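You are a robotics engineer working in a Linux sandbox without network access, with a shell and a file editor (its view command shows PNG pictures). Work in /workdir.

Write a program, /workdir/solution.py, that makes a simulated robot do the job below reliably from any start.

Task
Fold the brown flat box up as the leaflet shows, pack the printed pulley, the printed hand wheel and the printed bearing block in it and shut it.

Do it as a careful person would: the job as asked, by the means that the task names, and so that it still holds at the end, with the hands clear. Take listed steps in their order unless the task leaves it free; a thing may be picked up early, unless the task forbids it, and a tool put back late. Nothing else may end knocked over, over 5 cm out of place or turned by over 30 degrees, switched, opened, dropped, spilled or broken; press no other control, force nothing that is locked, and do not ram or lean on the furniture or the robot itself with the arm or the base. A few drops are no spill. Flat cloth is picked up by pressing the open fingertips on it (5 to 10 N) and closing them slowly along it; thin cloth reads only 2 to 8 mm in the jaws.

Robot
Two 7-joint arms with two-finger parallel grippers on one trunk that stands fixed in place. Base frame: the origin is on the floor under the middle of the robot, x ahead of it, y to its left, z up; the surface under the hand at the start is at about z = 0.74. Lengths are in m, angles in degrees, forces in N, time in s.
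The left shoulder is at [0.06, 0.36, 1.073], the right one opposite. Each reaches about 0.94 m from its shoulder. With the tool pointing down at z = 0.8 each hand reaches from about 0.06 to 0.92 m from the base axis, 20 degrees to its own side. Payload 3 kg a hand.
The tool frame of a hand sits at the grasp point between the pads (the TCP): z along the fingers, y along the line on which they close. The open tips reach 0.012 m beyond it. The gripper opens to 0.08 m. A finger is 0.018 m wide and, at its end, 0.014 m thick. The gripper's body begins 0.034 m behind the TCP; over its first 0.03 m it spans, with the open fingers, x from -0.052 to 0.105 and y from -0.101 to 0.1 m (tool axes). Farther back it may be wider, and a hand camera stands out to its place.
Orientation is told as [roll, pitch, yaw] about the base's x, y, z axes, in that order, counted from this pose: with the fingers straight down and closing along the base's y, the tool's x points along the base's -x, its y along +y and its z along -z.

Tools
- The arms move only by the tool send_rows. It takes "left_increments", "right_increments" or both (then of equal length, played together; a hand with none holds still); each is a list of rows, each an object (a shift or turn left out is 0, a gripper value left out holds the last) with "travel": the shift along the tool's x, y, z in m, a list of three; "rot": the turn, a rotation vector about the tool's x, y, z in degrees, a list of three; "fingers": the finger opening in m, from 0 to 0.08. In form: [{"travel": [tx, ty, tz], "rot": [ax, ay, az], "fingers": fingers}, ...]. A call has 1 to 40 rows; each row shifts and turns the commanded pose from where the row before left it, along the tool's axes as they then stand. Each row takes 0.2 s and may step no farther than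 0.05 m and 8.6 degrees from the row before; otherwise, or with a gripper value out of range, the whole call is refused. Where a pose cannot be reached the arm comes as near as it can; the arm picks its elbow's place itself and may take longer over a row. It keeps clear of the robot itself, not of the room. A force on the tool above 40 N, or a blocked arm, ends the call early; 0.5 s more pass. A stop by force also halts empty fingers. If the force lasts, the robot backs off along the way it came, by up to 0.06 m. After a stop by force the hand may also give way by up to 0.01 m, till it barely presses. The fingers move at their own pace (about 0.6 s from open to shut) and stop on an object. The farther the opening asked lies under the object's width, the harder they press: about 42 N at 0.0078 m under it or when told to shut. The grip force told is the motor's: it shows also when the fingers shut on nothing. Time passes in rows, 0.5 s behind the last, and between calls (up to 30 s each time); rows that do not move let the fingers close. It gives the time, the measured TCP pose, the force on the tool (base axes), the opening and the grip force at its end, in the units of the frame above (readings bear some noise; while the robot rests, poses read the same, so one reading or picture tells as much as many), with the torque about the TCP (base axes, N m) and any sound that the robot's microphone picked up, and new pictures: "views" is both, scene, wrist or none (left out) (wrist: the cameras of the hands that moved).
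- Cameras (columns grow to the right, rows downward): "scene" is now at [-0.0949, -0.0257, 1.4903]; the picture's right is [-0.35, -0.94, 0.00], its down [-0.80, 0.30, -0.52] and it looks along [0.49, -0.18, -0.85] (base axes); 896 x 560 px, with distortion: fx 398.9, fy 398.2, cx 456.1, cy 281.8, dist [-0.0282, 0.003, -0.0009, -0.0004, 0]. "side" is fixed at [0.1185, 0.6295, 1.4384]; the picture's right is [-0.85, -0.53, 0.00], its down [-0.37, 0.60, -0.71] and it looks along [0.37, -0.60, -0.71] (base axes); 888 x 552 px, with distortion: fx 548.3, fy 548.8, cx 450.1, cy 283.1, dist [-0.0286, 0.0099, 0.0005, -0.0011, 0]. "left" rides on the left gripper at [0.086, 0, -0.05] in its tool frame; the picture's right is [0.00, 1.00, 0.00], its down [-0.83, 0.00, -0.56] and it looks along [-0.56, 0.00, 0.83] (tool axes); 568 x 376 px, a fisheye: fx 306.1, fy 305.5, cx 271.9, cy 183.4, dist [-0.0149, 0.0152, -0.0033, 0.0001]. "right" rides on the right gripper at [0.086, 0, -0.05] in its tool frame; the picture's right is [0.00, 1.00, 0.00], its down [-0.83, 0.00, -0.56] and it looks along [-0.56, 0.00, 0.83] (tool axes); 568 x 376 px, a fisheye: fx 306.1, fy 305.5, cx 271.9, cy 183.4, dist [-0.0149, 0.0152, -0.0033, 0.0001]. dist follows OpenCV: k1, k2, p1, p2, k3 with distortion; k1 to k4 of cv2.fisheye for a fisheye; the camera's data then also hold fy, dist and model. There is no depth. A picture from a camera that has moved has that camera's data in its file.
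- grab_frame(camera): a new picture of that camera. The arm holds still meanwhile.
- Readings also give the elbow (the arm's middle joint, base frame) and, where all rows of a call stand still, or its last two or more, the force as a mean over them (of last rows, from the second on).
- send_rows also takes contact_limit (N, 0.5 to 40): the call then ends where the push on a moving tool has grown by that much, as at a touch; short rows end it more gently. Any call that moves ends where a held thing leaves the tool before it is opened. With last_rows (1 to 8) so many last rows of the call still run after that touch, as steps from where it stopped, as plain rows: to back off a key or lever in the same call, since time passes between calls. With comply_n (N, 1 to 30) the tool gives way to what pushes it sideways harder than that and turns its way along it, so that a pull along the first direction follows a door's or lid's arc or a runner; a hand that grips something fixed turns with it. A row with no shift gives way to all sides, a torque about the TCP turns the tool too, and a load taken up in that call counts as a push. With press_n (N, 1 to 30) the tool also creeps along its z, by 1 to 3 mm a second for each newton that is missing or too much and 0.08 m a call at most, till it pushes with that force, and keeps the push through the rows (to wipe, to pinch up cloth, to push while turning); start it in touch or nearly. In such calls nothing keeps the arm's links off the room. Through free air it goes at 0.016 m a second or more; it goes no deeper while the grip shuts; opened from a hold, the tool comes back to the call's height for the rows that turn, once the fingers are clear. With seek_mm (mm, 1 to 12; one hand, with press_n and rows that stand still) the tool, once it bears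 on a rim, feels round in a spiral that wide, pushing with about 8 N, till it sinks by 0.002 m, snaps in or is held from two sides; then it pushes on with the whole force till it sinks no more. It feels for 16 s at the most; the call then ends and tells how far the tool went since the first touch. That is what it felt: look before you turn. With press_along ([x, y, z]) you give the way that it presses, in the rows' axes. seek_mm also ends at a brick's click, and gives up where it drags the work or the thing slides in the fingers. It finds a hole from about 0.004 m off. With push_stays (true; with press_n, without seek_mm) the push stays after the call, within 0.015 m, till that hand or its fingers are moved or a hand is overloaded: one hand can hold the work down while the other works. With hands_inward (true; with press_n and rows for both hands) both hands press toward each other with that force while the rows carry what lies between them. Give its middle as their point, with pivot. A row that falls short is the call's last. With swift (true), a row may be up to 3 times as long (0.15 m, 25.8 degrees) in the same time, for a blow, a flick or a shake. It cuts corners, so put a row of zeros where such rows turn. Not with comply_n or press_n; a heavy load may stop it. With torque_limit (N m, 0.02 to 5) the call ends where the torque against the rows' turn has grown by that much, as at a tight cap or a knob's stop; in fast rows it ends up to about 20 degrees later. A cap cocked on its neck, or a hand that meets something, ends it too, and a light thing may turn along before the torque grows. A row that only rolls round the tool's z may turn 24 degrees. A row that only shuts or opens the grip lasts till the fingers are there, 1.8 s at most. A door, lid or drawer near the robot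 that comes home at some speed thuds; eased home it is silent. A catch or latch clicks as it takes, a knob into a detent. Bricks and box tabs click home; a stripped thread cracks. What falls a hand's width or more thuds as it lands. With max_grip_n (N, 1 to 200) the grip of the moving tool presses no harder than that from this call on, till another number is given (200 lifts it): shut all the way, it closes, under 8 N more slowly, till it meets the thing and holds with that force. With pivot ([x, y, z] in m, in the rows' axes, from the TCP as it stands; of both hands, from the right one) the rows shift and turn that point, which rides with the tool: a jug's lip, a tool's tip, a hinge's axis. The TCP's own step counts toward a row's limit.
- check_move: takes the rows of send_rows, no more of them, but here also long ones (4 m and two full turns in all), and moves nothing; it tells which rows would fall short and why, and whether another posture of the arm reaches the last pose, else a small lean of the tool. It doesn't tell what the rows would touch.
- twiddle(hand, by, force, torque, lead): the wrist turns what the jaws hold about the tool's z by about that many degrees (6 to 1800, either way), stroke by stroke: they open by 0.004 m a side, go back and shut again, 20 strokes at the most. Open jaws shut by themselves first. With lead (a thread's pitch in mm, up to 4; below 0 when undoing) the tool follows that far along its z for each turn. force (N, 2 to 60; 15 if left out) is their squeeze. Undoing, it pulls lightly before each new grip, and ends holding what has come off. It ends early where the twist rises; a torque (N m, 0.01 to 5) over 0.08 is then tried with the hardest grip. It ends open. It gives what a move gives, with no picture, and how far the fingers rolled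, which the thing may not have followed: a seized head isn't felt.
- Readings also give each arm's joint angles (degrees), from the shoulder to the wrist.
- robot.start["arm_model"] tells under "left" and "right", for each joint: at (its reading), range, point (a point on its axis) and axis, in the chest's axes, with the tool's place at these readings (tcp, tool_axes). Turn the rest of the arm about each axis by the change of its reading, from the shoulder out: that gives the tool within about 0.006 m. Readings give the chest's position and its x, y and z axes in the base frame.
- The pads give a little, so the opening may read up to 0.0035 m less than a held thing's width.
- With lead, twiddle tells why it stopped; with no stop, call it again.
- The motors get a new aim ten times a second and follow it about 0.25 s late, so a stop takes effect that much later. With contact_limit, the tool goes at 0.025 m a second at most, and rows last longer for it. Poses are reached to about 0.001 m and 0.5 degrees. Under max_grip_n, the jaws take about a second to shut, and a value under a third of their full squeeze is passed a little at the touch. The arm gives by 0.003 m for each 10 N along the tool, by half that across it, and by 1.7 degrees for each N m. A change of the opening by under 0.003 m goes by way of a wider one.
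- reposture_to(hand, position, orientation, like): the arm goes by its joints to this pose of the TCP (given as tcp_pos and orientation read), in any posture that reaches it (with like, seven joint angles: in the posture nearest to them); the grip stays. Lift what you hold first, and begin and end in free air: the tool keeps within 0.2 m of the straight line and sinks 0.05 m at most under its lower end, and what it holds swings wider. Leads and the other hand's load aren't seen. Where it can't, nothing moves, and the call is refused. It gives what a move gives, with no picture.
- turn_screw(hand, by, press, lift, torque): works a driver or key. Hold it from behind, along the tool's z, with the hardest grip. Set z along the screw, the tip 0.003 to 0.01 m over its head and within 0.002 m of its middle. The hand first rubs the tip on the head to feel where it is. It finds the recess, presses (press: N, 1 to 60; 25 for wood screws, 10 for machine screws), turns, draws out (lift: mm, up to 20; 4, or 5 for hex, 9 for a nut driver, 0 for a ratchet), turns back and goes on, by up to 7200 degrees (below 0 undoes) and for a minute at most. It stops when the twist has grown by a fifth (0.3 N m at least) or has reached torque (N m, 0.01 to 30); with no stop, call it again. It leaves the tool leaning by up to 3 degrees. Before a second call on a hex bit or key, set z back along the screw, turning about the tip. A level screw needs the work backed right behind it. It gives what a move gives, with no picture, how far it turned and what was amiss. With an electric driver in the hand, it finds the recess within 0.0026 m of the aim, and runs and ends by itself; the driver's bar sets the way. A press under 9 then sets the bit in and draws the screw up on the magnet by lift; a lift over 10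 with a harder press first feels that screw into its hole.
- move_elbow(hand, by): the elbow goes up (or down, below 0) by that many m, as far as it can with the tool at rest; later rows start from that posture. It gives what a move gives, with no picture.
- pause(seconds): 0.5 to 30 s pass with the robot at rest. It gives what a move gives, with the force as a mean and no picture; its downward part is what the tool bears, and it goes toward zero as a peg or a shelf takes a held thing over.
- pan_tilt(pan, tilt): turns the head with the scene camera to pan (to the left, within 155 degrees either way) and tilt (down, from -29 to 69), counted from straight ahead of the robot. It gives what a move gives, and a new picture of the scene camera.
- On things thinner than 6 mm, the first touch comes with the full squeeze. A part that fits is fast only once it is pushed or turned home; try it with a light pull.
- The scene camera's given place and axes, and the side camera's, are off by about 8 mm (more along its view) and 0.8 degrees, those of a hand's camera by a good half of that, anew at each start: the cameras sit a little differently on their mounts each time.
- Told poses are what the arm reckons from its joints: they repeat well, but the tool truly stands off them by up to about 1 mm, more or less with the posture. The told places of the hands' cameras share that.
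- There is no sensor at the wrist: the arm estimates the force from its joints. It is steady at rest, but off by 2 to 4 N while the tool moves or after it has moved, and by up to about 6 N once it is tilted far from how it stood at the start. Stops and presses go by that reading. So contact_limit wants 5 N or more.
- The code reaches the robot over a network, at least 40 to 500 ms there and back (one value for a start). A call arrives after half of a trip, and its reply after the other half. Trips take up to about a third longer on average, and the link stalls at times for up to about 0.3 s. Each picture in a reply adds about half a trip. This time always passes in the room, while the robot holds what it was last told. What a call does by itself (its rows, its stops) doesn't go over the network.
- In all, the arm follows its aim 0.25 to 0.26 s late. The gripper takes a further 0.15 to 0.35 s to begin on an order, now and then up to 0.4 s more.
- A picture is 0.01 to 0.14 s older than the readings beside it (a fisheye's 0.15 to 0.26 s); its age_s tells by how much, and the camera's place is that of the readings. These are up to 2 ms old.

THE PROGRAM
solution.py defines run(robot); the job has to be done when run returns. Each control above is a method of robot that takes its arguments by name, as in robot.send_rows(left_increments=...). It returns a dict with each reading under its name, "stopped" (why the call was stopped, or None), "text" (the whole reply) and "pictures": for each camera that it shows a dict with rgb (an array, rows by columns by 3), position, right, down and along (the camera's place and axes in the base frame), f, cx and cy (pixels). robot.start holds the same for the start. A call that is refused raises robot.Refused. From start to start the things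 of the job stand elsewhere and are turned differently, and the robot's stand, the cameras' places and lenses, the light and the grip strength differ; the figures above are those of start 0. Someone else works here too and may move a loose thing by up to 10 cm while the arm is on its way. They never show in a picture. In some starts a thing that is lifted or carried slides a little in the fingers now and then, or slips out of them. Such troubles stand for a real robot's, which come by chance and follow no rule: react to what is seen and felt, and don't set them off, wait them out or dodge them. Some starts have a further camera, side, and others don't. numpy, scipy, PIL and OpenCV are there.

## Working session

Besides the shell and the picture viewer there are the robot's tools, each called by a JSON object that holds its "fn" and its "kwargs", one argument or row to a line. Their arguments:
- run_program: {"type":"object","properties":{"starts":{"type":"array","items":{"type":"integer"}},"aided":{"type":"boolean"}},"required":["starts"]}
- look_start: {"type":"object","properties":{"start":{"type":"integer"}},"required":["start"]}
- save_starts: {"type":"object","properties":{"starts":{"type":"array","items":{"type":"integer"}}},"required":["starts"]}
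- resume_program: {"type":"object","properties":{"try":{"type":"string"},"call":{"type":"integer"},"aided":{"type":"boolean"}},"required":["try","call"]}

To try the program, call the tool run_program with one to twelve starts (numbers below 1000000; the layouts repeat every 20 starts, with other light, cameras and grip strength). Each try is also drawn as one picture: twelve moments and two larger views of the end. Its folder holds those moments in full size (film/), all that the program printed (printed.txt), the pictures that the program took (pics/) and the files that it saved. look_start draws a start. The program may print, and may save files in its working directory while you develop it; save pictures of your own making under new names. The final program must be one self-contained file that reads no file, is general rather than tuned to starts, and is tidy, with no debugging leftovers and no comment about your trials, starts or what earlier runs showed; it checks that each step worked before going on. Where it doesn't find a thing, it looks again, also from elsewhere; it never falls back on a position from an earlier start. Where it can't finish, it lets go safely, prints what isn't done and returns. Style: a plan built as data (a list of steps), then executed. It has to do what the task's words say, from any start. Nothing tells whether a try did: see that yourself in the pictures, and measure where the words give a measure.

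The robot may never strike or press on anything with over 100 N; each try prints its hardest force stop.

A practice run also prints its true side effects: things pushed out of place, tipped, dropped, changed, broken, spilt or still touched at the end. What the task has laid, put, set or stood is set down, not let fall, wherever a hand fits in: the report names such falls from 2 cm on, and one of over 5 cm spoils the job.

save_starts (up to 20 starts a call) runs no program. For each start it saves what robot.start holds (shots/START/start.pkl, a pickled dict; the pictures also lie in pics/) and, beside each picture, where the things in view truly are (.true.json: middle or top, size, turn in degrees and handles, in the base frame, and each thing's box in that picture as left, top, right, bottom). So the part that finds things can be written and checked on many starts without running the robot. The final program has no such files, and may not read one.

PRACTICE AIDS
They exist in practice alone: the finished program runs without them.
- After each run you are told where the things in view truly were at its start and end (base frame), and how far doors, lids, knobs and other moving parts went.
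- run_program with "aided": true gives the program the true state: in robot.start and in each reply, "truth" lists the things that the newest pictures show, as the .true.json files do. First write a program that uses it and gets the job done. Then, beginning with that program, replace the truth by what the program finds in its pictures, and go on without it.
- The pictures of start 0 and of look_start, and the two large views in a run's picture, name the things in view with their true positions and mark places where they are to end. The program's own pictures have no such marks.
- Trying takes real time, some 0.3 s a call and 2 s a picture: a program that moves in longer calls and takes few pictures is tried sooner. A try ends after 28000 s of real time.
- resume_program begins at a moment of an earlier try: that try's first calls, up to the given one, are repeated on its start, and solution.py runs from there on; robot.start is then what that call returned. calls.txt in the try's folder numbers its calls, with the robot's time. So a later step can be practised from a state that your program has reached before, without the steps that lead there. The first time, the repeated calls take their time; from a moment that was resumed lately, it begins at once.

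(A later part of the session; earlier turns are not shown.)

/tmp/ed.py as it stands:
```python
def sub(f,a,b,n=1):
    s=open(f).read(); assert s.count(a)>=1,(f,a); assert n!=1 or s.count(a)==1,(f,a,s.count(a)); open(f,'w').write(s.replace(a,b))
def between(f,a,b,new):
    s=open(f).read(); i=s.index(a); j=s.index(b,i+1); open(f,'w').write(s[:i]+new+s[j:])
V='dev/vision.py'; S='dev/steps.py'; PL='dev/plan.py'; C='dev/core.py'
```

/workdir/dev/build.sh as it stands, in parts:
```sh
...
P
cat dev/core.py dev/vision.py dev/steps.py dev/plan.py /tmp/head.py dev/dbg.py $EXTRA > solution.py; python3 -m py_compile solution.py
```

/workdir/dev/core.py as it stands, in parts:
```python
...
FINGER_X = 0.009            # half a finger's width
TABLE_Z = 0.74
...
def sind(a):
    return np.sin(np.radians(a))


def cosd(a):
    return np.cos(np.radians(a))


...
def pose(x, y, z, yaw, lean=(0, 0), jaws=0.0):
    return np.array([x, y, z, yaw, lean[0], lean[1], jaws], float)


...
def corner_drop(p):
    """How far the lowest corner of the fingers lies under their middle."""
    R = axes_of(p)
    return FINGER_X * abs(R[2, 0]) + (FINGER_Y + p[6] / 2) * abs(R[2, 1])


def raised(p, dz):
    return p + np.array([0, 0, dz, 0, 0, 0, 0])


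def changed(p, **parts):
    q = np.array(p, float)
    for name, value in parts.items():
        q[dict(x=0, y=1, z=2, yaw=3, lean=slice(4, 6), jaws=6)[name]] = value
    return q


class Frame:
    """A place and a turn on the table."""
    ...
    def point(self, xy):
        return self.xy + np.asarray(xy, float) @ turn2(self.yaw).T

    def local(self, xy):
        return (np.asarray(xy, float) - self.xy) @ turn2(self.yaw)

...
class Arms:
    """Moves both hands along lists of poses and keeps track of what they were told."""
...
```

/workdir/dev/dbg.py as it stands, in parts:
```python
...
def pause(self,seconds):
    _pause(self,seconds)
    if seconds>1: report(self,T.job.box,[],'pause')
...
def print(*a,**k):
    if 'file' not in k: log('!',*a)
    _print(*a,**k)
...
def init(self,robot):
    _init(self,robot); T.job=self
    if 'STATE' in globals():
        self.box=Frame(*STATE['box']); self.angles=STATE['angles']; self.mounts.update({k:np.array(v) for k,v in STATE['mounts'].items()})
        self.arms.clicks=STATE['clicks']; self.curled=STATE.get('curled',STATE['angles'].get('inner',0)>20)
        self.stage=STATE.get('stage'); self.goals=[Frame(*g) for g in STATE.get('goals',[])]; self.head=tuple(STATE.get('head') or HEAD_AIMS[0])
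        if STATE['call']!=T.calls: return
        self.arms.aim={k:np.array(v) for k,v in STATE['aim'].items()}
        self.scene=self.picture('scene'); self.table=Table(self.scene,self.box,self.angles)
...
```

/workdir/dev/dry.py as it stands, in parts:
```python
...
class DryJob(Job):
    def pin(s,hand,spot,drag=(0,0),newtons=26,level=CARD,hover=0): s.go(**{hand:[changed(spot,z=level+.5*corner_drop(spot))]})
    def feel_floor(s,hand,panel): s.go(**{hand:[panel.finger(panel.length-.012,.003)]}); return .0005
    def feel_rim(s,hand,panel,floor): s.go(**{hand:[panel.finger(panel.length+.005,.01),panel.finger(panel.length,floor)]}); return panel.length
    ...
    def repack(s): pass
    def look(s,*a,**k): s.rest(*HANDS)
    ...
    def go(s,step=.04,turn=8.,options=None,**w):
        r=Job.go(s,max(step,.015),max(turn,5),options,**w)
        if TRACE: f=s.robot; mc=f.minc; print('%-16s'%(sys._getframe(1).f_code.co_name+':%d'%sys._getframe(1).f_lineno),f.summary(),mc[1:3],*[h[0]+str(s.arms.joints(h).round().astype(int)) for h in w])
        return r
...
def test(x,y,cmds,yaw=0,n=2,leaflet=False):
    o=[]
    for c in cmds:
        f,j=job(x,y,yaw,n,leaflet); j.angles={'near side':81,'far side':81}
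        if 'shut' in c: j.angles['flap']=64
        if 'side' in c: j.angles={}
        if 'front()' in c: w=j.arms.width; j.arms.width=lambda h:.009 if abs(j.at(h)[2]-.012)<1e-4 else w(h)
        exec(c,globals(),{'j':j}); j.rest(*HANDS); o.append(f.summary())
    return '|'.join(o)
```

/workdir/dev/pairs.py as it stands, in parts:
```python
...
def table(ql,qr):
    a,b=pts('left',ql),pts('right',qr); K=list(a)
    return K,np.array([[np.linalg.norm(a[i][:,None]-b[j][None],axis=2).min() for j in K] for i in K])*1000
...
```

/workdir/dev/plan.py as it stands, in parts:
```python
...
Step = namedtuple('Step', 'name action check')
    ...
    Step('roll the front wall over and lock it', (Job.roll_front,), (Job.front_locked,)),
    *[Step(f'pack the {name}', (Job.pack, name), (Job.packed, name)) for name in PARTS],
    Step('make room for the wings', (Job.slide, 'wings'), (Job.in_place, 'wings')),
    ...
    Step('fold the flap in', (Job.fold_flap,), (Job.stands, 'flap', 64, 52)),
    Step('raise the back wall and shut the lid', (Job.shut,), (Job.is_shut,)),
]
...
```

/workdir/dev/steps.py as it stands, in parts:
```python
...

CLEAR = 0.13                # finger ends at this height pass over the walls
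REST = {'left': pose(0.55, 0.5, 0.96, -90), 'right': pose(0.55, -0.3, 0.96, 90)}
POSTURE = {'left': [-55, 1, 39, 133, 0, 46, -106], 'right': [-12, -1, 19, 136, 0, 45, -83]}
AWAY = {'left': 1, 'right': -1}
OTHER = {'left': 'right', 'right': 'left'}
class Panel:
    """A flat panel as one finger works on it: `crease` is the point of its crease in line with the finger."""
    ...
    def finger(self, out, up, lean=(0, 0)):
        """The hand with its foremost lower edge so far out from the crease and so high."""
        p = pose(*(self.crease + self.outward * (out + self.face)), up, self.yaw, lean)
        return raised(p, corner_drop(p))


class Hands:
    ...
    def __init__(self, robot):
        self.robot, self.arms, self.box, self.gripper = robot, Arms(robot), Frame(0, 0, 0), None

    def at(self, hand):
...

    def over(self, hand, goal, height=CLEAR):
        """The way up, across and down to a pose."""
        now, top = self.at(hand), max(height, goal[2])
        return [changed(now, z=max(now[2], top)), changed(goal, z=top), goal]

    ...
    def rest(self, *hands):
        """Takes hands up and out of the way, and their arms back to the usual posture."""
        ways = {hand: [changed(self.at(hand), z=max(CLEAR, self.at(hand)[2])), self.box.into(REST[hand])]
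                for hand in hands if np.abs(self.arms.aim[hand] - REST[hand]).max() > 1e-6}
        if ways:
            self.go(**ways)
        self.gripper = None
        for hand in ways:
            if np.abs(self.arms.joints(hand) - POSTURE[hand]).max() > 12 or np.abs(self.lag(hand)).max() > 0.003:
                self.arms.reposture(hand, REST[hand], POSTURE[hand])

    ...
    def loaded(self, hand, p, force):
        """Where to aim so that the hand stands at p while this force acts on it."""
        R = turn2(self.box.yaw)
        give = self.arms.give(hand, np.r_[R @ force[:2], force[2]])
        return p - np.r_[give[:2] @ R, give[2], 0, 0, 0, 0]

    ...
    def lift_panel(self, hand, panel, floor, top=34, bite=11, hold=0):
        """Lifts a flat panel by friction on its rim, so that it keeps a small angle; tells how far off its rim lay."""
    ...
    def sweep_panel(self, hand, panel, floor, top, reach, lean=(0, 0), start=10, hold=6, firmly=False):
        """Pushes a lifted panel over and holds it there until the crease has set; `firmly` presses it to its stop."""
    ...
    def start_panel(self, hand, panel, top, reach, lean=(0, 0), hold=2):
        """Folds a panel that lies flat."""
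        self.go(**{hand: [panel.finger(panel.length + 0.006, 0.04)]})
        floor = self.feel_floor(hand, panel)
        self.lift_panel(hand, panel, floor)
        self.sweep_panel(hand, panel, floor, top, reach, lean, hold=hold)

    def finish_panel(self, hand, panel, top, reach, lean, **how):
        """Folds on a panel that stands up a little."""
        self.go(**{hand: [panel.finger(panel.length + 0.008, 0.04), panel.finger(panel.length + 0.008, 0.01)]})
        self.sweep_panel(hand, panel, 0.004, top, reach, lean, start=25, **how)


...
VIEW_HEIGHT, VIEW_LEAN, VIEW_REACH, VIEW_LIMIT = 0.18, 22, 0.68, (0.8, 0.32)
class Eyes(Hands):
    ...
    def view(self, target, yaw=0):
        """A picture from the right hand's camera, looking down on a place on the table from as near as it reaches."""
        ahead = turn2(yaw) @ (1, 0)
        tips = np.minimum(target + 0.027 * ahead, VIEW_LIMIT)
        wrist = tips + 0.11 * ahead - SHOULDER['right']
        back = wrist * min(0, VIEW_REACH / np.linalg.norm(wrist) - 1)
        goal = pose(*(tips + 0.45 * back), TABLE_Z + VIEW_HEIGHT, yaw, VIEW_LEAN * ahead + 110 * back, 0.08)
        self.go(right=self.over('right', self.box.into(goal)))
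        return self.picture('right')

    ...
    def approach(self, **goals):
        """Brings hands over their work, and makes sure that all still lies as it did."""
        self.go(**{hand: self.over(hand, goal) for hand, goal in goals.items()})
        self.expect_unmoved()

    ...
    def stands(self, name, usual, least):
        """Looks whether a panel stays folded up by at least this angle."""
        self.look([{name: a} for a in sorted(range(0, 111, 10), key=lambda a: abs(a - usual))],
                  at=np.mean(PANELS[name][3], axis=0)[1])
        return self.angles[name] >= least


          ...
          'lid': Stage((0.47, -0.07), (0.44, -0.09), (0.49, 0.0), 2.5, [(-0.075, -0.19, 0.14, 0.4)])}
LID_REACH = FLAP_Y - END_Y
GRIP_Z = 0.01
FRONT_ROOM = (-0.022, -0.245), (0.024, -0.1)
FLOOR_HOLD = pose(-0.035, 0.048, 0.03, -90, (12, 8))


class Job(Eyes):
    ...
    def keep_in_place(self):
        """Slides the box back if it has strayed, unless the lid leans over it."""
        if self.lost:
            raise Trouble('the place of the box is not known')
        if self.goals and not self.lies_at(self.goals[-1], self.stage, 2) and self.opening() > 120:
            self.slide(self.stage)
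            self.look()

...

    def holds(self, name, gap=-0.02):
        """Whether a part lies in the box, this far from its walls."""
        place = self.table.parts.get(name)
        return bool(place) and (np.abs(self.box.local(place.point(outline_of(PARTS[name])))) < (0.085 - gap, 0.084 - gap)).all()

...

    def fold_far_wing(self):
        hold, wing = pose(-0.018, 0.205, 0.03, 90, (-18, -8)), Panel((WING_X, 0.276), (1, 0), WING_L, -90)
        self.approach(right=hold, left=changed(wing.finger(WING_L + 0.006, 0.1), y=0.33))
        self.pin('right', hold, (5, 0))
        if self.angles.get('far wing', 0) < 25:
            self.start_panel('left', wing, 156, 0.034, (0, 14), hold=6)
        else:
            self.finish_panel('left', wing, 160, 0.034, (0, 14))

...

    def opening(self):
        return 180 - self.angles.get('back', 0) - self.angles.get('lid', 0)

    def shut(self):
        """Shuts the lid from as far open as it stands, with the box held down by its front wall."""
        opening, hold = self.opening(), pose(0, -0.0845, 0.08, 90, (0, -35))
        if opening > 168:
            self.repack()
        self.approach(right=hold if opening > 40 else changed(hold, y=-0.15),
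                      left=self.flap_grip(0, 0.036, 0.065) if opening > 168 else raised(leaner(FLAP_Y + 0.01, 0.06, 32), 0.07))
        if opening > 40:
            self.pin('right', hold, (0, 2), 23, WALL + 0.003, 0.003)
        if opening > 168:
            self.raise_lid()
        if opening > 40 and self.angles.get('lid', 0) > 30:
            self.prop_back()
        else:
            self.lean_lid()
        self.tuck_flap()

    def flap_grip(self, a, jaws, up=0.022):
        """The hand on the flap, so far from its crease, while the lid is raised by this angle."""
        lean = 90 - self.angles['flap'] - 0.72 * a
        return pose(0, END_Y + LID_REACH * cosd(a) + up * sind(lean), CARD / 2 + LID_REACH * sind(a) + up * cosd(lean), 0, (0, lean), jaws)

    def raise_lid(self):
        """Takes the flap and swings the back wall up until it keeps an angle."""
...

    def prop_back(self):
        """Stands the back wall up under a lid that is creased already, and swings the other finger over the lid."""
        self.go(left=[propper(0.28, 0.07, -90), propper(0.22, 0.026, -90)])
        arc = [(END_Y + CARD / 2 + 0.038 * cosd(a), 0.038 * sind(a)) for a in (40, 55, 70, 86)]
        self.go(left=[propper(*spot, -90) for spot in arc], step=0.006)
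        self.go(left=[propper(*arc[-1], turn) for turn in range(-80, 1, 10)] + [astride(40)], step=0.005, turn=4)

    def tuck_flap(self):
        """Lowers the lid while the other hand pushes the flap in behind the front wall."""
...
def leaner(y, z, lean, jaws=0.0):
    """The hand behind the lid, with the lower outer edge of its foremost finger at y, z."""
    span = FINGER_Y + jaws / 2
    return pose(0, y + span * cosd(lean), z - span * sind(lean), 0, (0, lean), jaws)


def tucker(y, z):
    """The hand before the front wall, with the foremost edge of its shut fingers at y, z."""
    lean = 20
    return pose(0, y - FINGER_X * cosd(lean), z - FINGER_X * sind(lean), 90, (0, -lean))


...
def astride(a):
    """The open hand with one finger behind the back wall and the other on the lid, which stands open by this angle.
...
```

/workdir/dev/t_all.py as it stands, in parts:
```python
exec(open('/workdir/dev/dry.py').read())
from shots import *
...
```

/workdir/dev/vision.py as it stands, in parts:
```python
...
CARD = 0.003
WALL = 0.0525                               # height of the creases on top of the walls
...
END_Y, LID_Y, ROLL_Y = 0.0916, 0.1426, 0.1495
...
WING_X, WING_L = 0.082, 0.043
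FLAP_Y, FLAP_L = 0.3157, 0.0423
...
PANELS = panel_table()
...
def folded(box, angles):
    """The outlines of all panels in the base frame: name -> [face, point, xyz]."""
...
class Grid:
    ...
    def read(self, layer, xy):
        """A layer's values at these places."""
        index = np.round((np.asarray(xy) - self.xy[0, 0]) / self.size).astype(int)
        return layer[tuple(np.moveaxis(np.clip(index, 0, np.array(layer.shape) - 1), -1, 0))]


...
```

View /tmp/m.png

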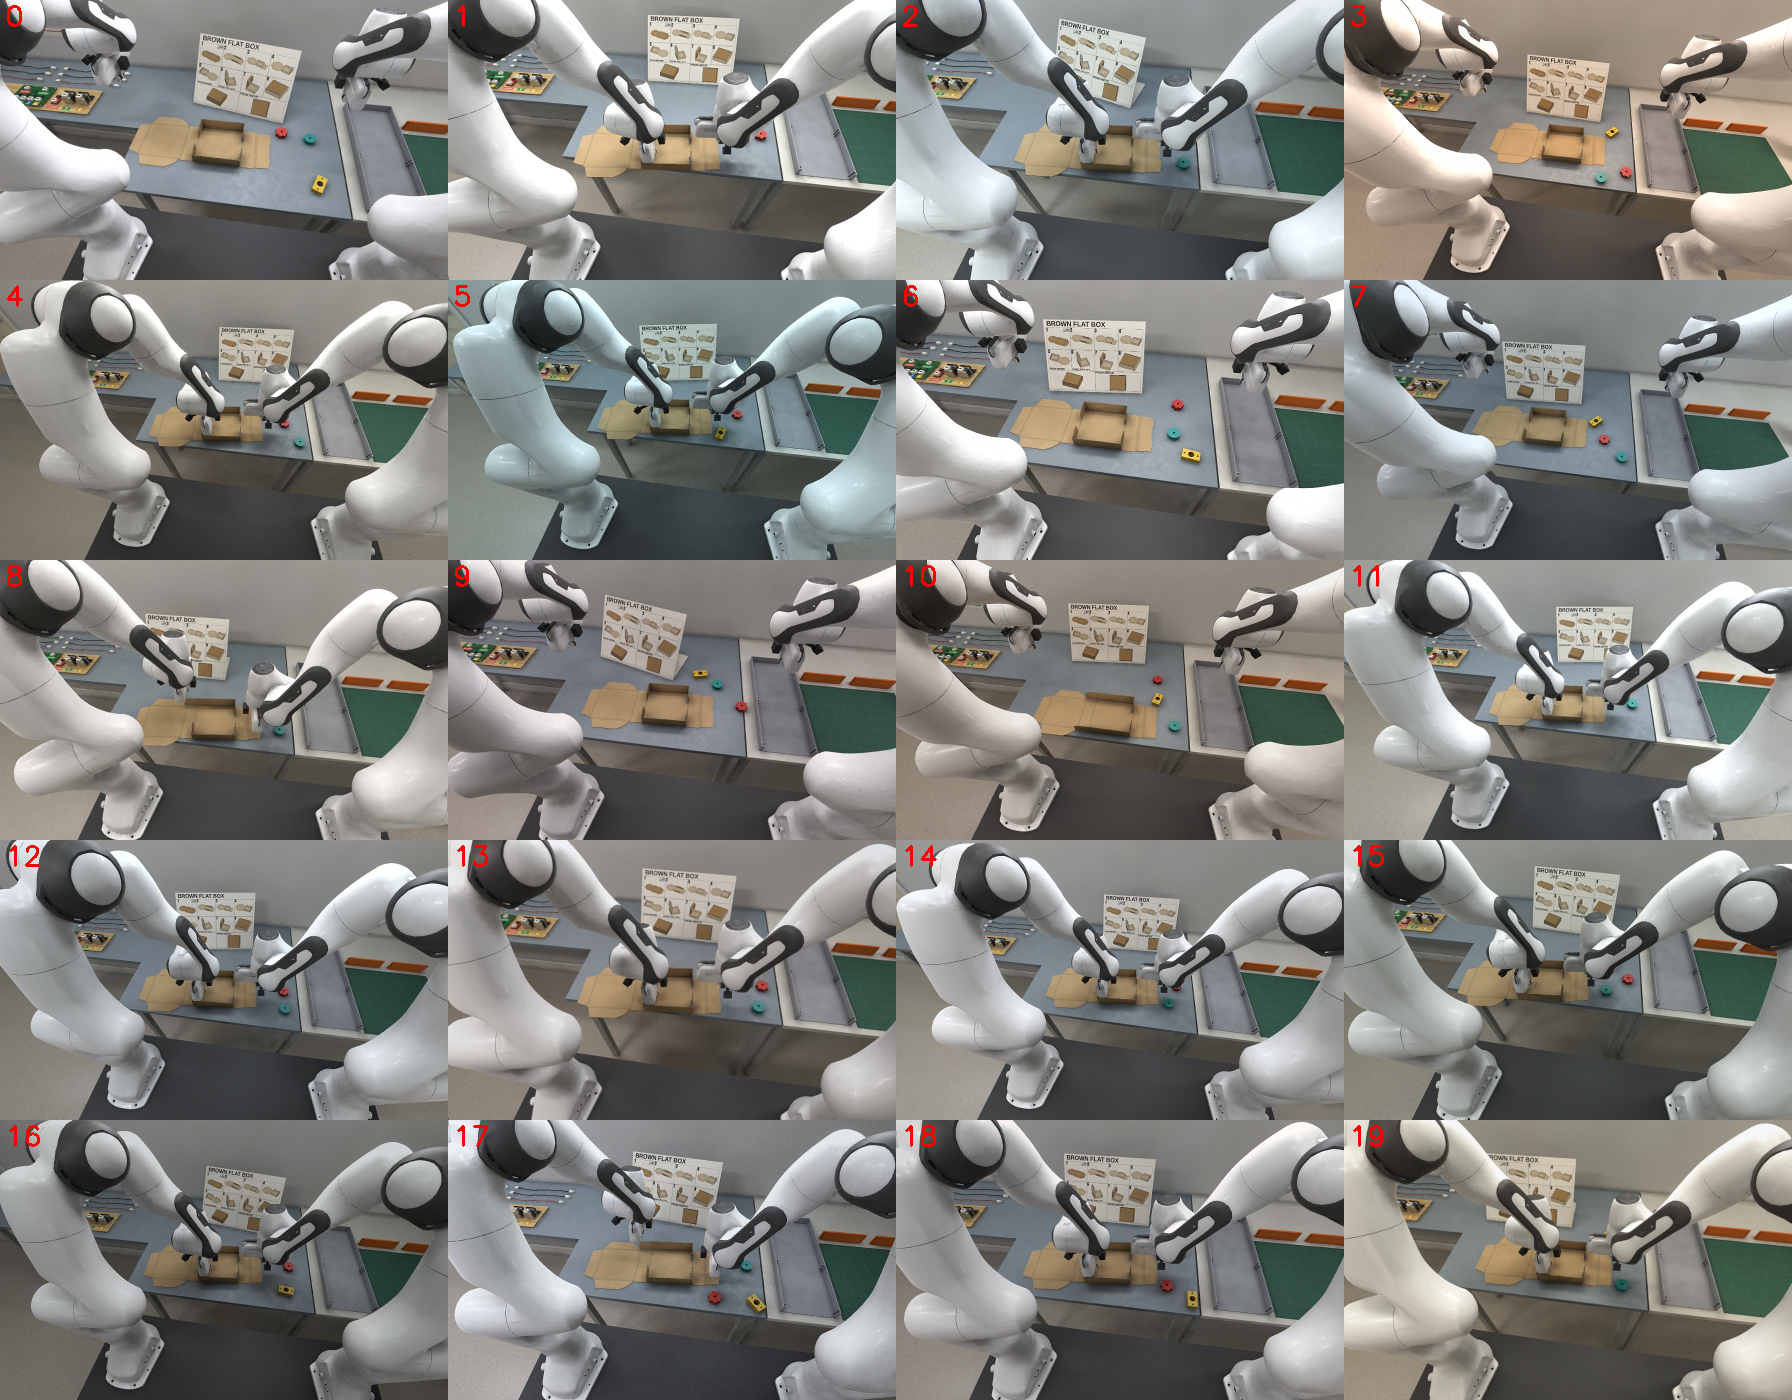

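```bash
cd /workdir; python3 - <<'P'
exec(open('/tmp/ed.py').read())
sub(S,"""CLEAR = 0.13                # finger ends at this height pass over the walls
""","""CLEAR = 0.13                # finger ends at this height pass over the walls
LID_CLEAR = 0.22            # and at this one over the lid, when it leans back
""")
sub(S,"""        self.robot, self.arms, self.box, self.gripper = robot, Arms(robot), Frame(0, 0, 0), None
""","""        self.robot, self.arms, self.box, self.gripper, self.clear = robot, Arms(robot), Frame(0, 0, 0), None, CLEAR
""")
sub(S,'''    def over(self, hand, goal, height=CLEAR):
        """The way up, across and down to a pose."""
        now, top = self.at(hand), max(height, goal[2])''','''    def over(self, hand, goal, height=None):
        """The way up, across and down to a pose."""
        now, top = self.at(hand), max(height or self.clear, goal[2])''')
sub(S,"z=max(CLEAR, self.at(hand)[2])","z=max(self.clear, self.at(hand)[2])")
sub(S,"""        goal = pose(*(tips + 0.45 * back), TABLE_Z + VIEW_HEIGHT, yaw,""","""        lid = np.clip((self.box.local(target)[1] - END_Y) * np.tan(np.radians(self.angles.get('back', 0))), 0, 0.16)
        goal = pose(*(tips + 0.45 * back), TABLE_Z + VIEW_HEIGHT + lid, yaw,""")
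sub(S,"""        self.look([{name: a} for a in sorted(range(0, 111, 10), key=lambda a: abs(a - usual))],
                  at=np.mean(PANELS[name][3], axis=0)[1])
""","""        backs = [{'back': self.angles['back'] + change} for change in (0, -5, 5, -10)] if 'back' in self.angles else [{}]
        self.look([{name: a, **back} for a in sorted(range(0, 111, 10), key=lambda a: abs(a - usual)) for back in backs],
                  at=self.box.local(folded(self.box, self.angles)[name][0, :, :2].mean(axis=0))[1])
""")
sub(S,"""LID_REACH = FLAP_Y - END_Y
""","""LID_REACH = FLAP_Y - END_Y
RIM_REACH = LID_REACH + FLAP_L
""")
sub(S,"""FLOOR_HOLD = pose(-0.035, 0.048, 0.03, -90, (12, 8))
""","""FLOOR_HOLD = pose(-0.035, 0.048, 0.03, -90, (12, 8))
FRONT_HOLD = pose(0, -0.0845, 0.08, 90, (0, -35))
""")
sub(S,"and self.opening() > 120:","and self.opening() > 110:")
sub(S,'''    def holds(self, name, gap=-0.02):''','''    def hold_front(self, drag):
        self.pin('right', FRONT_HOLD, (0, drag), 23, WALL + 0.003, 0.003)

    def raise_back(self):
        """Lifts the lid by friction on the flap's rim until it keeps an angle, then pushes it from behind until the back wall stands."""
        self.clear, flat = LID_CLEAR, self.angles.get('back', 0) < 9
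        whole = Panel((0, END_Y), (0, 1), RIM_REACH, 0)
        behind = lifter(10, 0.03)
        self.approach(right=FRONT_HOLD, left=whole.finger(RIM_REACH + 0.01, 0.08) if flat else raised(behind, 0.1))
        self.hold_front(4)
        if flat:
            floor = self.feel_floor('left', Panel((0, END_Y), (0, 1), LID_REACH - 0.02, 0))
            shift = self.feel_rim('left', whole, floor) - RIM_REACH
            arc = [self.loaded('left', whole.finger(shift + RIM_REACH * cosd(a), floor + RIM_REACH * sind(a)), 8 * np.array([0, cosd(a), sind(a)]))
                   for a in range(0, 51, 5)]
            for k in range(0, 11, 2):
                self.go(left=arc[max(0, k - 1):k + 1], step=0.005)
            self.arms.pause(2)
            self.go(left=arc[:3:-1] + [whole.finger(RIM_REACH + 0.02, 0.1)], step=0.012)
        self.go(left=[changed(behind, z=0.1), behind], step=0.02)
        arc = [lifter(a) for a in (10, 14, 20, 26, 32, 40, 48, 56, 64, 72, 80, 88, 95)]
        for k in range(0, 13, 2):
            self.go(left=arc[max(0, k - 1):k + 1], step=0.012)
        self.go(left=arc[:3:-1] + [lifter(28, 0.05)], step=0.025)
        self.go(right=[changed(FRONT_HOLD, z=0.065)], step=0.004)

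    def back_raised(self):
        self.look([{'back': b, 'lid': 0} for b in sorted(range(0, 61, 4), key=lambda b: abs(b - 40))], at=0.18)
        return self.angles['back'] > 30

    def holds(self, name, gap=-0.02):''')
between(S,"    def fold_far_wing(self):","    def opening(self):",'''    def lid_arc(self, spot):
        """The way down to a spot of the lid, which gives way to the hand until it lies on the table."""
        r, over = spot[1] - END_Y, CARD + corner_drop(spot) + 0.002
        return [changed(spot, y=END_Y + r * cosd(a) - over * sind(a), z=r * sind(a) + over * cosd(a), lean=spot[4:6] - (0, 0.7 * a))
                for a in np.linspace(self.angles['back'] + 12, 0, 8)]

    def lay_lid(self, holder, spot, drag, start, newtons=26):
        """Lays the lid back on the table and holds it there; brings the other hand to where it starts its work."""
        arc = self.lid_arc(spot)
        self.approach(**{holder: arc[0]})
        self.go(**{holder: arc}, step=0.01)
        self.go(**{OTHER[holder]: self.over(OTHER[holder], start)})
        self.pin(holder, spot, drag, newtons)

    def release_lid(self, holder, spot):
        self.rest(OTHER[holder])
        arc = self.lid_arc(spot)[::-1]
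        self.go(**{holder: arc[:1]}, step=0.004)
        self.go(**{holder: arc}, step=0.01)

    def fold_far_wing(self):
        hold, wing = pose(-0.018, 0.205, 0.03, 90, (-18, -8)), Panel((WING_X, 0.276), (1, 0), WING_L, -90)
        self.lay_lid('right', hold, (5, 0), changed(wing.finger(WING_L + 0.006, 0.1), y=0.33))
        if self.angles.get('far wing', 0) < 25:
            self.start_panel('left', wing, 156, 0.034, (0, 14), hold=6)
        else:
            self.finish_panel('left', wing, 160, 0.034, (0, 14))
        self.release_lid('right', hold)

    def fold_near_wing(self):
        near, wide = pose(0.014, 0.285, 0.03, 0, (14, 18)), pose(0.03, 0.302, 0.03, 0, (14, 18))
        wing = Panel((-WING_X, 0.212), (-1, 0), WING_L, 90)
        start = changed(wing.finger(WING_L + 0.006, 0.1), y=0.18)
        if self.angles.get('near wing', 0) < 25:
            self.lay_lid('left', near, (-5, 0), start)
            self.start_panel('right', wing, 68, 0.03)
            self.release_lid('left', near)
            self.look([{'near wing': a} for a in (40, 20, 0)], at=None)
        self.lay_lid('left', wide, (-3, 0), start, 28)
        self.finish_panel('right', wing, 162, 0.035, (0, -18))
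        self.release_lid('left', wide)

    def fold_flap(self):
        """Folds the flap only so far that it keeps some spring, with which it holds the lid shut."""
        hold = pose(0.025, 0.207, 0.03, 90, (0, -5))
        lifted, pushed = Panel((-0.028, FLAP_Y), (0, 1), FLAP_L, 0), Panel((0, FLAP_Y), (0, 1), FLAP_L, -90, FINGER_X)
        flat = self.angles.get('flap', 0) < 25
        start = (lifted if flat else pushed).finger(FLAP_L + 0.008, 0.06)
        self.lay_lid('right', hold, (0, 4), start)
        if flat:
            floor = self.feel_floor('left', lifted)
            self.lift_panel('left', lifted, floor)
            self.go(left=[changed(start, y=start[1] + 0.02, z=0.1), pushed.finger(FLAP_L + 0.02, 0.1), pushed.finger(FLAP_L + 0.008, 0.03)])
            self.sweep_panel('left', pushed, floor + 0.001, 114, 0.032, (0, 20))
        else:
            self.finish_panel('left', pushed, 116, 0.032, (0, 20))
        self.release_lid('right', hold)

''')
between(S,"    def shut(self):","    def prop_back(self):",'''    def shut(self):
        """Shuts the lid from as far open as it stands, with the box held down by its front wall."""
        opening, start = self.opening(), min(45, 177 - self.opening())
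        if opening > 110:
            self.repack()
        self.approach(right=FRONT_HOLD if opening > 40 else changed(FRONT_HOLD, y=-0.15), left=swinger(start, 0, 0.03))
        if opening > 40:
            self.hold_front(2)
        if opening > 40 and self.angles['lid'] > 30:
            self.prop_back()
        else:
            self.lean_lid(start)
        self.tuck_flap()

    def lean_lid(self, start):
        """Pushes the lid from behind until the back wall stands and the lid leans over the box."""
        self.go(left=[swinger(a) for a in np.linspace(start, 60, 5)], step=0.012)
        self.go(left=[swinger(60, jaws) for jaws in np.arange(0.01, 0.081, 0.01)] + [swinger(a, 0.08) for a in (70, 80, 90)], step=0.012)
        self.go(left=[leaner(END_Y - r * cosd(a) + CARD / 2 * sind(a), WALL + r * sind(a) + CARD / 2 * cosd(a), 44, 0.08)
                      for a, r in ((80, 0.13), (70, 0.115), (60, 0.1), (50, 0.09), (45, 0.085))], step=0.008)
        self.go(left=[astride(40)], step=0.005)

''')
sub(S,'''def tucker(y, z):''','''def lifter(a, away=0.0):
    """The hand under the rim of the flat flap while the lid rises to this angle."""
    r = RIM_REACH + away - np.interp(a, [8, 14, 40], [0, 0.008, 0.018])
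    return leaner(END_Y + r * cosd(a), r * sind(a), 36)


def swinger(a, jaws=0.0, away=0.0):
    """The hand behind the crease of the folded flap while the lid rises to this angle."""
    return leaner(END_Y + away + LID_REACH * cosd(a), LID_REACH * sind(a) - np.interp(a, [50, 90], [0.008, 0.03]),
                  np.interp(a, [40, 90], [32, 42]), jaws)


def tucker(y, z):''')
sub(PL,"""    *[Step(f'pack the {name}'""","""    Step('raise the back wall', (Job.raise_back,), (Job.back_raised,)),
    *[Step(f'pack the {name}'""")
sub(PL,"'raise the back wall and shut the lid'","'shut the lid'")
sub('dev/dbg.py',"        self.stage=STATE.get('stage');","        self.clear=LID_CLEAR if 'back' in self.angles else CLEAR\n        self.stage=STATE.get('stage');")
sub('dev/dry.py',"        if 'side' in c: j.angles={}","        if 'side' in c: j.angles={}\n        if any(k in c for k in('wing','flap','shut')): j.angles.update(back=40,lid=0); j.clear=LID_CLEAR")
P
cat > /tmp/t1.py <<'P'
exec(open('/workdir/dev/dry.py').read())
for x,y,yaw in((.46,.12,0),(.39,.02,0),(.39,.12,7),(.39,.24,-7),(.36,.12,0),(.36,.24,7),(.5,.24,7),(.5,.02,-7),(.52,.26,0)):
    print(x,y,yaw,test(x,y,['j.raise_back()',"j.angles['back']=40; j.clear=.22; j.view(j.box.point((0,.18)))"],yaw))
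for x,y,yaw in((.47,-.07,0),(.36,-.09,0),(.36,0,7),(.49,0,-7),(.49,-.09,7),(.44,-.09,0),(.44,0,0),(.49,0,0)):
    print(x,y,yaw,test(x,y,['j.fold_far_wing()','j.fold_near_wing()','j.fold_flap()','j.shut()',"'flap'; j.view(j.box.point((0,.28)))"],yaw))
P
OMP_NUM_THREADS=1 python3 /tmp/t1.py
```

```text
0.46 0.12 0 c107 a107 f116 s 0 j20 w  7|c124 a124 f 53 s 0 j38 w 45
0.39 0.02 0 c103 a103 f106 s 0 j 6 w  5|c161 a161 f 99 s 0 j38 w 45
0.39 0.12 7 c102 a102 f110 s 0 j 3 w  2|c114 a114 f 67 s 0 j37 w 45
0.39 0.24 -7 c171 a171 f155 s 0 j17 w-16|c108 a108 f 49 s 0 j38 w 45
0.36 0.12 0 c104 a104 f106 s 0 j 4 w  2|c114 a114 f 69 s 0 j37 w 45
0.36 0.24 7 c135 a135 f135 s 0 j 6 w -3|c109 a109 f 74 s 0 j37 w 45
0.5 0.24 7 c163 a163 f155 s 0 j26 w 13|c117 a117 f 46 s 0 j38 w 45
0.5 0.02 -7 c102 a102 f110 s 0 j32 w 15|c201 a201 f125 s 0 j38 w 45
0.52 0.26 0 c185 a185 f168 s 0 j36 w  8|c126 a126 f 53 s 0 j38 w 45
0.47 -0.07 0 c  2 a  2 f-21 s 2 j 0 w-33|c 13 a 71 f 33 s 0 j31 w 11|c 12 a 12 f -5 s 0 j 0 w 10|c 60 a 60 f 45 s 0 j23 w  4|c160 a160 f 84 s 0 j38 w 45
0.36 -0.09 0 c  5 a  5 f-18 s 4 j 0 w-23|c-37 a-37 f-12 s 0 j 3 w 13|c-11 a-11 f-22 s 9 j 0 w -4|c  9 a  9 f 27 s806 j 0 w-33|c148 a148 f 80 s 0 j38 w 45
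0.36 0 7 c  2 a  2 f-21 s 0 j 0 w-32|c-11 a-11 f-14 s 0 j 7 w 12|c-79 a-79 f-40 s102 j 0 w  2|c 57 a 57 f 41 s22 j 0 w 12|c103 a103 f 46 s 0 j38 w 45
0.49 0 -7 c 31 a 56 f 11 s 7 j 0 w-33|c 13 a 71 f 15 s 0 j35 w 19|c 27 a 37 f 26 s 0 j27 w  2|c 75 a 75 f 58 s 0 j26 w 11|c131 a131 f 60 s 0 j38 w 45
0.49 -0.09 7 c 10 a 10 f-19 s 0 j 3 w-30|c 13 a 71 f 44 s 0 j30 w 10|c  4 a  4 f -2 s 0 j11 w  7|c 60 a 60 f 45 s 0 j20 w -4|c171 a171 f 94 s 0 j38 w 45
0.44 -0.09 0 c -1 a -1 f-19 s 0 j 0 w-27|c 13 a 71 f 42 s 0 j29 w  7|c -1 a -1 f -2 s 0 j10 w  6|c 56 a 56 f 40 s 0 j17 w -0|c166 a166 f 88 s 0 j38 w 45
0.44 0 0 c  0 a  0 f-21 s398 j 0 w-33|c 13 a 71 f 29 s 0 j29 w 15|c 27 a 37 f 17 s 0 j10 w  2|c 65 a 65 f 50 s 0 j19 w  5|c109 a109 f 40 s 0 j38 w 45
0.49 0 0 c-29 a  1 f-16 s400 j 0 w-33|c 13 a 71 f 21 s 0 j34 w 18|c 27 a 37 f 19 s 0 j18 w  7|c 73 a 73 f 57 s 0 j27 w  9|c120 a120 f 49 s 0 j38 w 45
```

```bash
cd /workdir; python3 - <<'P'
exec(open('/tmp/ed.py').read())
sub(S,'''    def lid_arc(self, spot):''','''    def lid_arc(self, hand, spot):''')
sub(S,'''        return [changed(spot, y=END_Y + r * cosd(a) - over * sind(a), z=r * sind(a) + over * cosd(a), lean=spot[4:6] - (0, 0.7 * a))
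''','''        follow = {'left': 0.6, 'right': 0.1}[hand]
        return [changed(spot, y=END_Y + r * cosd(a) - over * sind(a), z=r * sind(a) + over * cosd(a),
                        lean=(spot[4] * (1 - a / 60), spot[5] - follow * a))
''')
sub(S,"arc = self.lid_arc(spot)\n","arc = self.lid_arc(holder, spot)\n")
sub(S,"self.lid_arc(spot)[::-1]","self.lid_arc(holder, spot)[::-1]")
P
cat > /tmp/t2.py <<'P'
exec(open('/workdir/dev/dry.py').read())
TRACE=True
print(test(.47,-.07,['j.fold_far_wing()','j.fold_flap()']))
print(test(.39,.12,['j.raise_back()'],7))
P
OMP_NUM_THREADS=1 python3 /tmp/t2.py | cut -c1-170; OMP_NUM_THREADS=1 python3 /tmp/t1.py | tail -8
```

```text
approach:771     c301 a301 f257 s 0 j36 w 18 (np.int64(9), np.int64(29)) r[ 18  27  28 127 -13  18 -36]
lay_lid:1196     c304 a304 f272 s 0 j40 w  7 (np.int64(0), np.int64(38)) r[ 56  40  -7 116 -36   7  -4]
lay_lid:1197     c 97 a122 f104 s 0 j41 w 38 (np.int64(39), np.int64(43)) l[-29  29  39 123 -29  38 -60]
pin:6            c 99 a122 f107 s 0 j40 w  7 (np.int64(39), np.int64(43)) r[ 57  41  -8 116 -36   7  -3]
start_panel:719  c 34 a 87 f 57 s 0 j52 w 34 (np.int64(39), np.int64(39)) l[-19  38  33 119 -36  34 -50]
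feel_floor:7     c 31 a 62 f 33 s 0 j54 w 29 (np.int64(41), np.int64(51)) l[-16  40  29 120 -40  29 -47]
feel_rim:8       c 32 a 70 f 33 s 0 j56 w 30 (np.int64(43), np.int64(39)) l[-16  42  29 118 -40  30 -47]
lift_panel:681   c 31 a 66 f 31 s 0 j52 w 29 (np.int64(39), np.int64(51)) l[-18  38  31 122 -38  31 -48]
lift_panel:685   c 32 a 76 f 47 s 0 j54 w 32 (np.int64(39), np.int64(39)) l[-17  40  31 118 -38  33 -49]
feel_rim:8       c 32 a 70 f 33 s 0 j56 w 30 (np.int64(43), np.int64(39)) l[-16  42  29 118 -40  30 -47]
sweep_panel:709  c 32 a 56 f 33 s 0 j38 w 15 (np.int64(41), np.int64(39)) l[-32  37  39 136 -33  15 -57]
sweep_panel:714  c 34 a 57 f 42 s 0 j38 w 15 (np.int64(51), np.int64(51)) l[-32  37  39 136 -33  15 -57]
sweep_panel:715  c 34 a 56 f 42 s 0 j38 w 15 (np.int64(51), np.int64(51)) l[-18  38  32 118 -36  34 -50]
rest:601         c 43 a 88 f 70 s 0 j41 w 37 (np.int64(39), np.int64(43)) l[ -57    1   41  133   -1   46 -105]
release_lid:1203 c304 a304 f286 s 0 j40 w  7 (np.int64(0), np.int64(38)) r[ 56  40  -7 116 -36   7  -4]
release_lid:1204 c304 a304 f272 s 0 j40 w  7 (np.int64(0), np.int64(38)) r[ 18  27  28 127 -14  19 -35]
rest:601         c303 a303 f257 s 0 j36 w 22 (np.int64(9), np.int64(29)) r[-17  -1  24 136   1  45 -84]
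approach:771     c311 a311 f246 s 0 j38 w 28 (np.int64(9), np.int64(24)) r[ 17  32  27 116 -14  28 -38]
lay_lid:1196     c299 a299 f253 s 0 j52 w 28 (np.int64(27), np.int64(38)) r[ 30  47  19 102 -20  31 -30]
lay_lid:1197     c 48 a 48 f 37 s 0 j15 w 17 (np.int64(43), np.int64(34)) l[-121  -13  136  156   33   17  -16]
pin:6            c 48 a 48 f 45 s 0 j51 w 30 (np.int64(43), np.int64(34)) r[ 30  48  19 102 -20  30 -30]
feel_floor:7     c 27 a 42 f 11 s 0 j 7 w 12 (np.int64(39), np.int64(87)) l[-135  -25  157  150   55   12  -30]
feel_rim:8       c 39 a 56 f 12 s 0 j 7 w 11 (np.int64(39), np.int64(87)) l[-137  -25  157  150   56   11  -33]
lift_panel:681   c 30 a 36 f 11 s 0 j 7 w 11 (np.int64(39), np.int64(89)) l[-129  -21  150  153   47   14  -25]
lift_panel:685   c 39 a 45 f 28 s 0 j14 w 13 (np.int64(39), np.int64(89)) l[-132  -21  150  153   49   13  -28]
fold_flap:1238   c 57 a 57 f 16 s 0 j15 w 17 (np.int64(43), np.int64(34)) l[-131  -22  148  149   44   17 -115]
feel_rim:8       c 68 a 68 f -4 s 0 j 9 w 14 (np.int64(27), np.int64(36)) l[-136  -27  155  146   52   14 -119]
sweep_panel:709  c 64 a 64 f -5 s 0 j 0 w 14 (np.int64(27), np.int64(37)) l[-147  -19  164  145   69   26 -138]
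sweep_panel:714  c 64 a 64 f 11 s 0 j 0 w 26 (np.int64(27), np.int64(37)) l[-147  -19  164  145   69   26 -138]
sweep_panel:715  c 64 a 64 f 11 s 0 j 0 w 16 (np.int64(27), np.int64(37)) l[-133  -20  149  150   39   16 -111]
rest:601         c 96 a 96 f 55 s 0 j20 w 20 (np.int64(34), np.int64(36)) l[-100   11   84  133  -16   47  -95]
release_lid:1203 c301 a301 f258 s 0 j52 w 31 (np.int64(27), np.int64(38)) r[ 30  47  19 102 -20  31 -30]
release_lid:1204 c299 a299 f253 s 0 j52 w 28 (np.int64(27), np.int64(38)) r[ 17  32  27 116 -14  28 -38]
rest:601         c312 a312 f246 s 0 j38 w 31 (np.int64(9), np.int64(24)) r[-15  -1  22 136   1  45 -84]
c9000 a9000 f9000 s 0 j99 w 99|c9000 a9000 f9000 s 0 j99 w 99
approach:771     c241 a241 f322 s 0 j 4 w 14 (np.int64(9), np.int64(21)) r[  12   23   36  136   79   14 -129] l[-73  -6  53 170  20  14 -33]
pin:6            c350 a350 f334 s 0 j40 w 12 (np.int64(27), np.int64(29)) r[  12   28   37  134   82   12 -134]
feel_floor:7     c278 a318 f284 s 0 j 3 w  2 (np.int64(39), np.int64(125)) l[-35  19   7 161 -78   2  57]
feel_rim:8       c317 a356 f319 s 0 j13 w  2 (np.int64(39), np.int64(125)) l[-46  20   6 160 -71   2  37]
raise_back:1061  c349 a377 f351 s 0 j14 w  2 (np.int64(39), np.int64(125)) l[-45  20   5 160 -72   2  38]
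raise_back:1061  c348 a364 f334 s 0 j 5 w  3 (np.int64(39), np.int64(125)) l[-67   7  34 169 -36   7   9]
raise_back:1061  c316 a316 f305 s 0 j 3 w  8 (np.int64(27), np.int64(29)) l[-67 -12  56 171  33  18 -36]
raise_back:1061  c298 a298 f287 s 0 j 3 w 22 (np.int64(27), np.int64(29)) l[-57 -27  51 171  40  33 -37]
raise_back:1061  c275 a275 f259 s 0 j 3 w 36 (np.int64(44), np.int64(29)) l[-50 -39  48 171  41  45 -34]
raise_back:1061  c240 a240 f227 s 0 j 4 w 48 (np.int64(44), np.int64(29)) l[-45 -47  47 169  40  55 -28]
raise_back:1063  c240 a240 f227 s 0 j 3 w 19 (np.int64(44), np.int64(29)) l[-73 -13  54 169  30  21 -41]
raise_back:1064  c363 a363 f361 s 0 j 7 w 27 (np.int64(9), np.int64(21)) l[-76  15  34 154  34  39 -66]
raise_back:1067  c377 a377 f405 s 0 j17 w 36 (np.int64(0), np.int64(29)) l[-74  16  37 157  38  36 -66]
raise_back:1067  c377 a377 f378 s 0 j14 w 38 (np.int64(0), np.int64(29)) l[-75   4  41 160  45  45 -66]
raise_back:1067  c341 a341 f345 s 0 j12 w 47 (np.int64(40), np.int64(29)) l[-72 -11  43 162  51  56 -64]
raise_back:1067  c288 a288 f294 s 0 j 9 w 58 (np.int64(40), np.int64(29)) l[-64 -28  42 165  58  69 -58]
raise_back:1067  c229 a229 f237 s 0 j 8 w 71 (np.int64(40), np.int64(29)) l[-55 -41  42 166  63  77 -49]
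raise_back:1067  c166 a166 f174 s 0 j 8 w 78 (np.int64(40), np.int64(29)) l[-46 -48  45 166  70  79 -39]
raise_back:1067  c102 a102 f110 s 0 j 9 w 77 (np.int64(40), np.int64(29)) l[-40 -50  51 164  78  77 -31]
raise_back:1068  c102 a102 f110 s 0 j 8 w 56 (np.int64(40), np.int64(29)) l[-79  -8  41 158  42  59 -65]
raise_back:1069  c375 a375 f399 s 0 j39 w 13 (np.int64(0), np.int64(29)) r[  12   26   37  135   81   13 -133]
rest:601         c246 a246 f405 s 0 j17 w 17 (np.int64(9), np.int64(21)) l[ -71    2   55  133   -2   46 -104] r[-12  -1  19 136   1  45 -84]
c9000 a9000 f9000 s 0 j99 w 99
0.47 -0.07 0 c 31 a 56 f 31 s 0 j36 w  7|c-45 a-45 f -8 s 0 j18 w 11|c 27 a 36 f -5 s 0 j 0 w 11|c 60 a 60 f 45 s 0 j23 w  4|c160 a160 f 84 s 0 j38 w 45
0.36 -0.09 0 c 31 a 57 f 56 s 0 j22 w  2|c-48 a-48 f-17 s 0 j 3 w 13|c 27 a 36 f-22 s 9 j 0 w -4|c  9 a  9 f 27 s806 j 0 w-33|c148 a148 f 80 s 0 j38 w 45
0.36 0 7 c 31 a 56 f 52 s 0 j11 w -3|c-12 a-12 f-16 s 0 j 4 w 12|c -9 a -9 f-40 s102 j 0 w 26|c 57 a 57 f 41 s22 j 0 w 12|c103 a103 f 46 s 0 j38 w 45
0.49 0 -7 c 31 a 56 f 11 s 0 j38 w 22|c 13 a 71 f 19 s 0 j35 w 19|c 27 a 37 f 47 s 0 j27 w 18|c 75 a 75 f 58 s 0 j26 w 11|c131 a131 f 60 s 0 j38 w 45
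0.49 -0.09 7 c 31 a 57 f 45 s 0 j34 w  1|c 13 a 71 f 57 s 0 j30 w 10|c 27 a 36 f 17 s 0 j11 w  7|c 60 a 60 f 45 s 0 j20 w -4|c171 a171 f 94 s 0 j38 w 45
0.44 -0.09 0 c 31 a 56 f 39 s 0 j34 w  3|c-47 a-47 f -9 s 0 j23 w  7|c 27 a 36 f -2 s 0 j10 w  6|c 56 a 56 f 40 s 0 j17 w -0|c166 a166 f 88 s 0 j38 w 45
0.44 0 0 c 31 a 56 f 24 s 0 j30 w 13|c-43 a-43 f-19 s 0 j24 w 15|c 27 a 37 f 45 s 0 j10 w  7|c 65 a 65 f 50 s 0 j19 w  5|c109 a109 f 40 s 0 j38 w 45
0.49 0 0 c 31 a 56 f 19 s 0 j37 w 17|c 13 a 71 f 29 s 0 j34 w 18|c 27 a 37 f 41 s 0 j18 w 15|c 73 a 73 f 57 s 0 j27 w  9|c120 a120 f 49 s 0 j38 w 45
```

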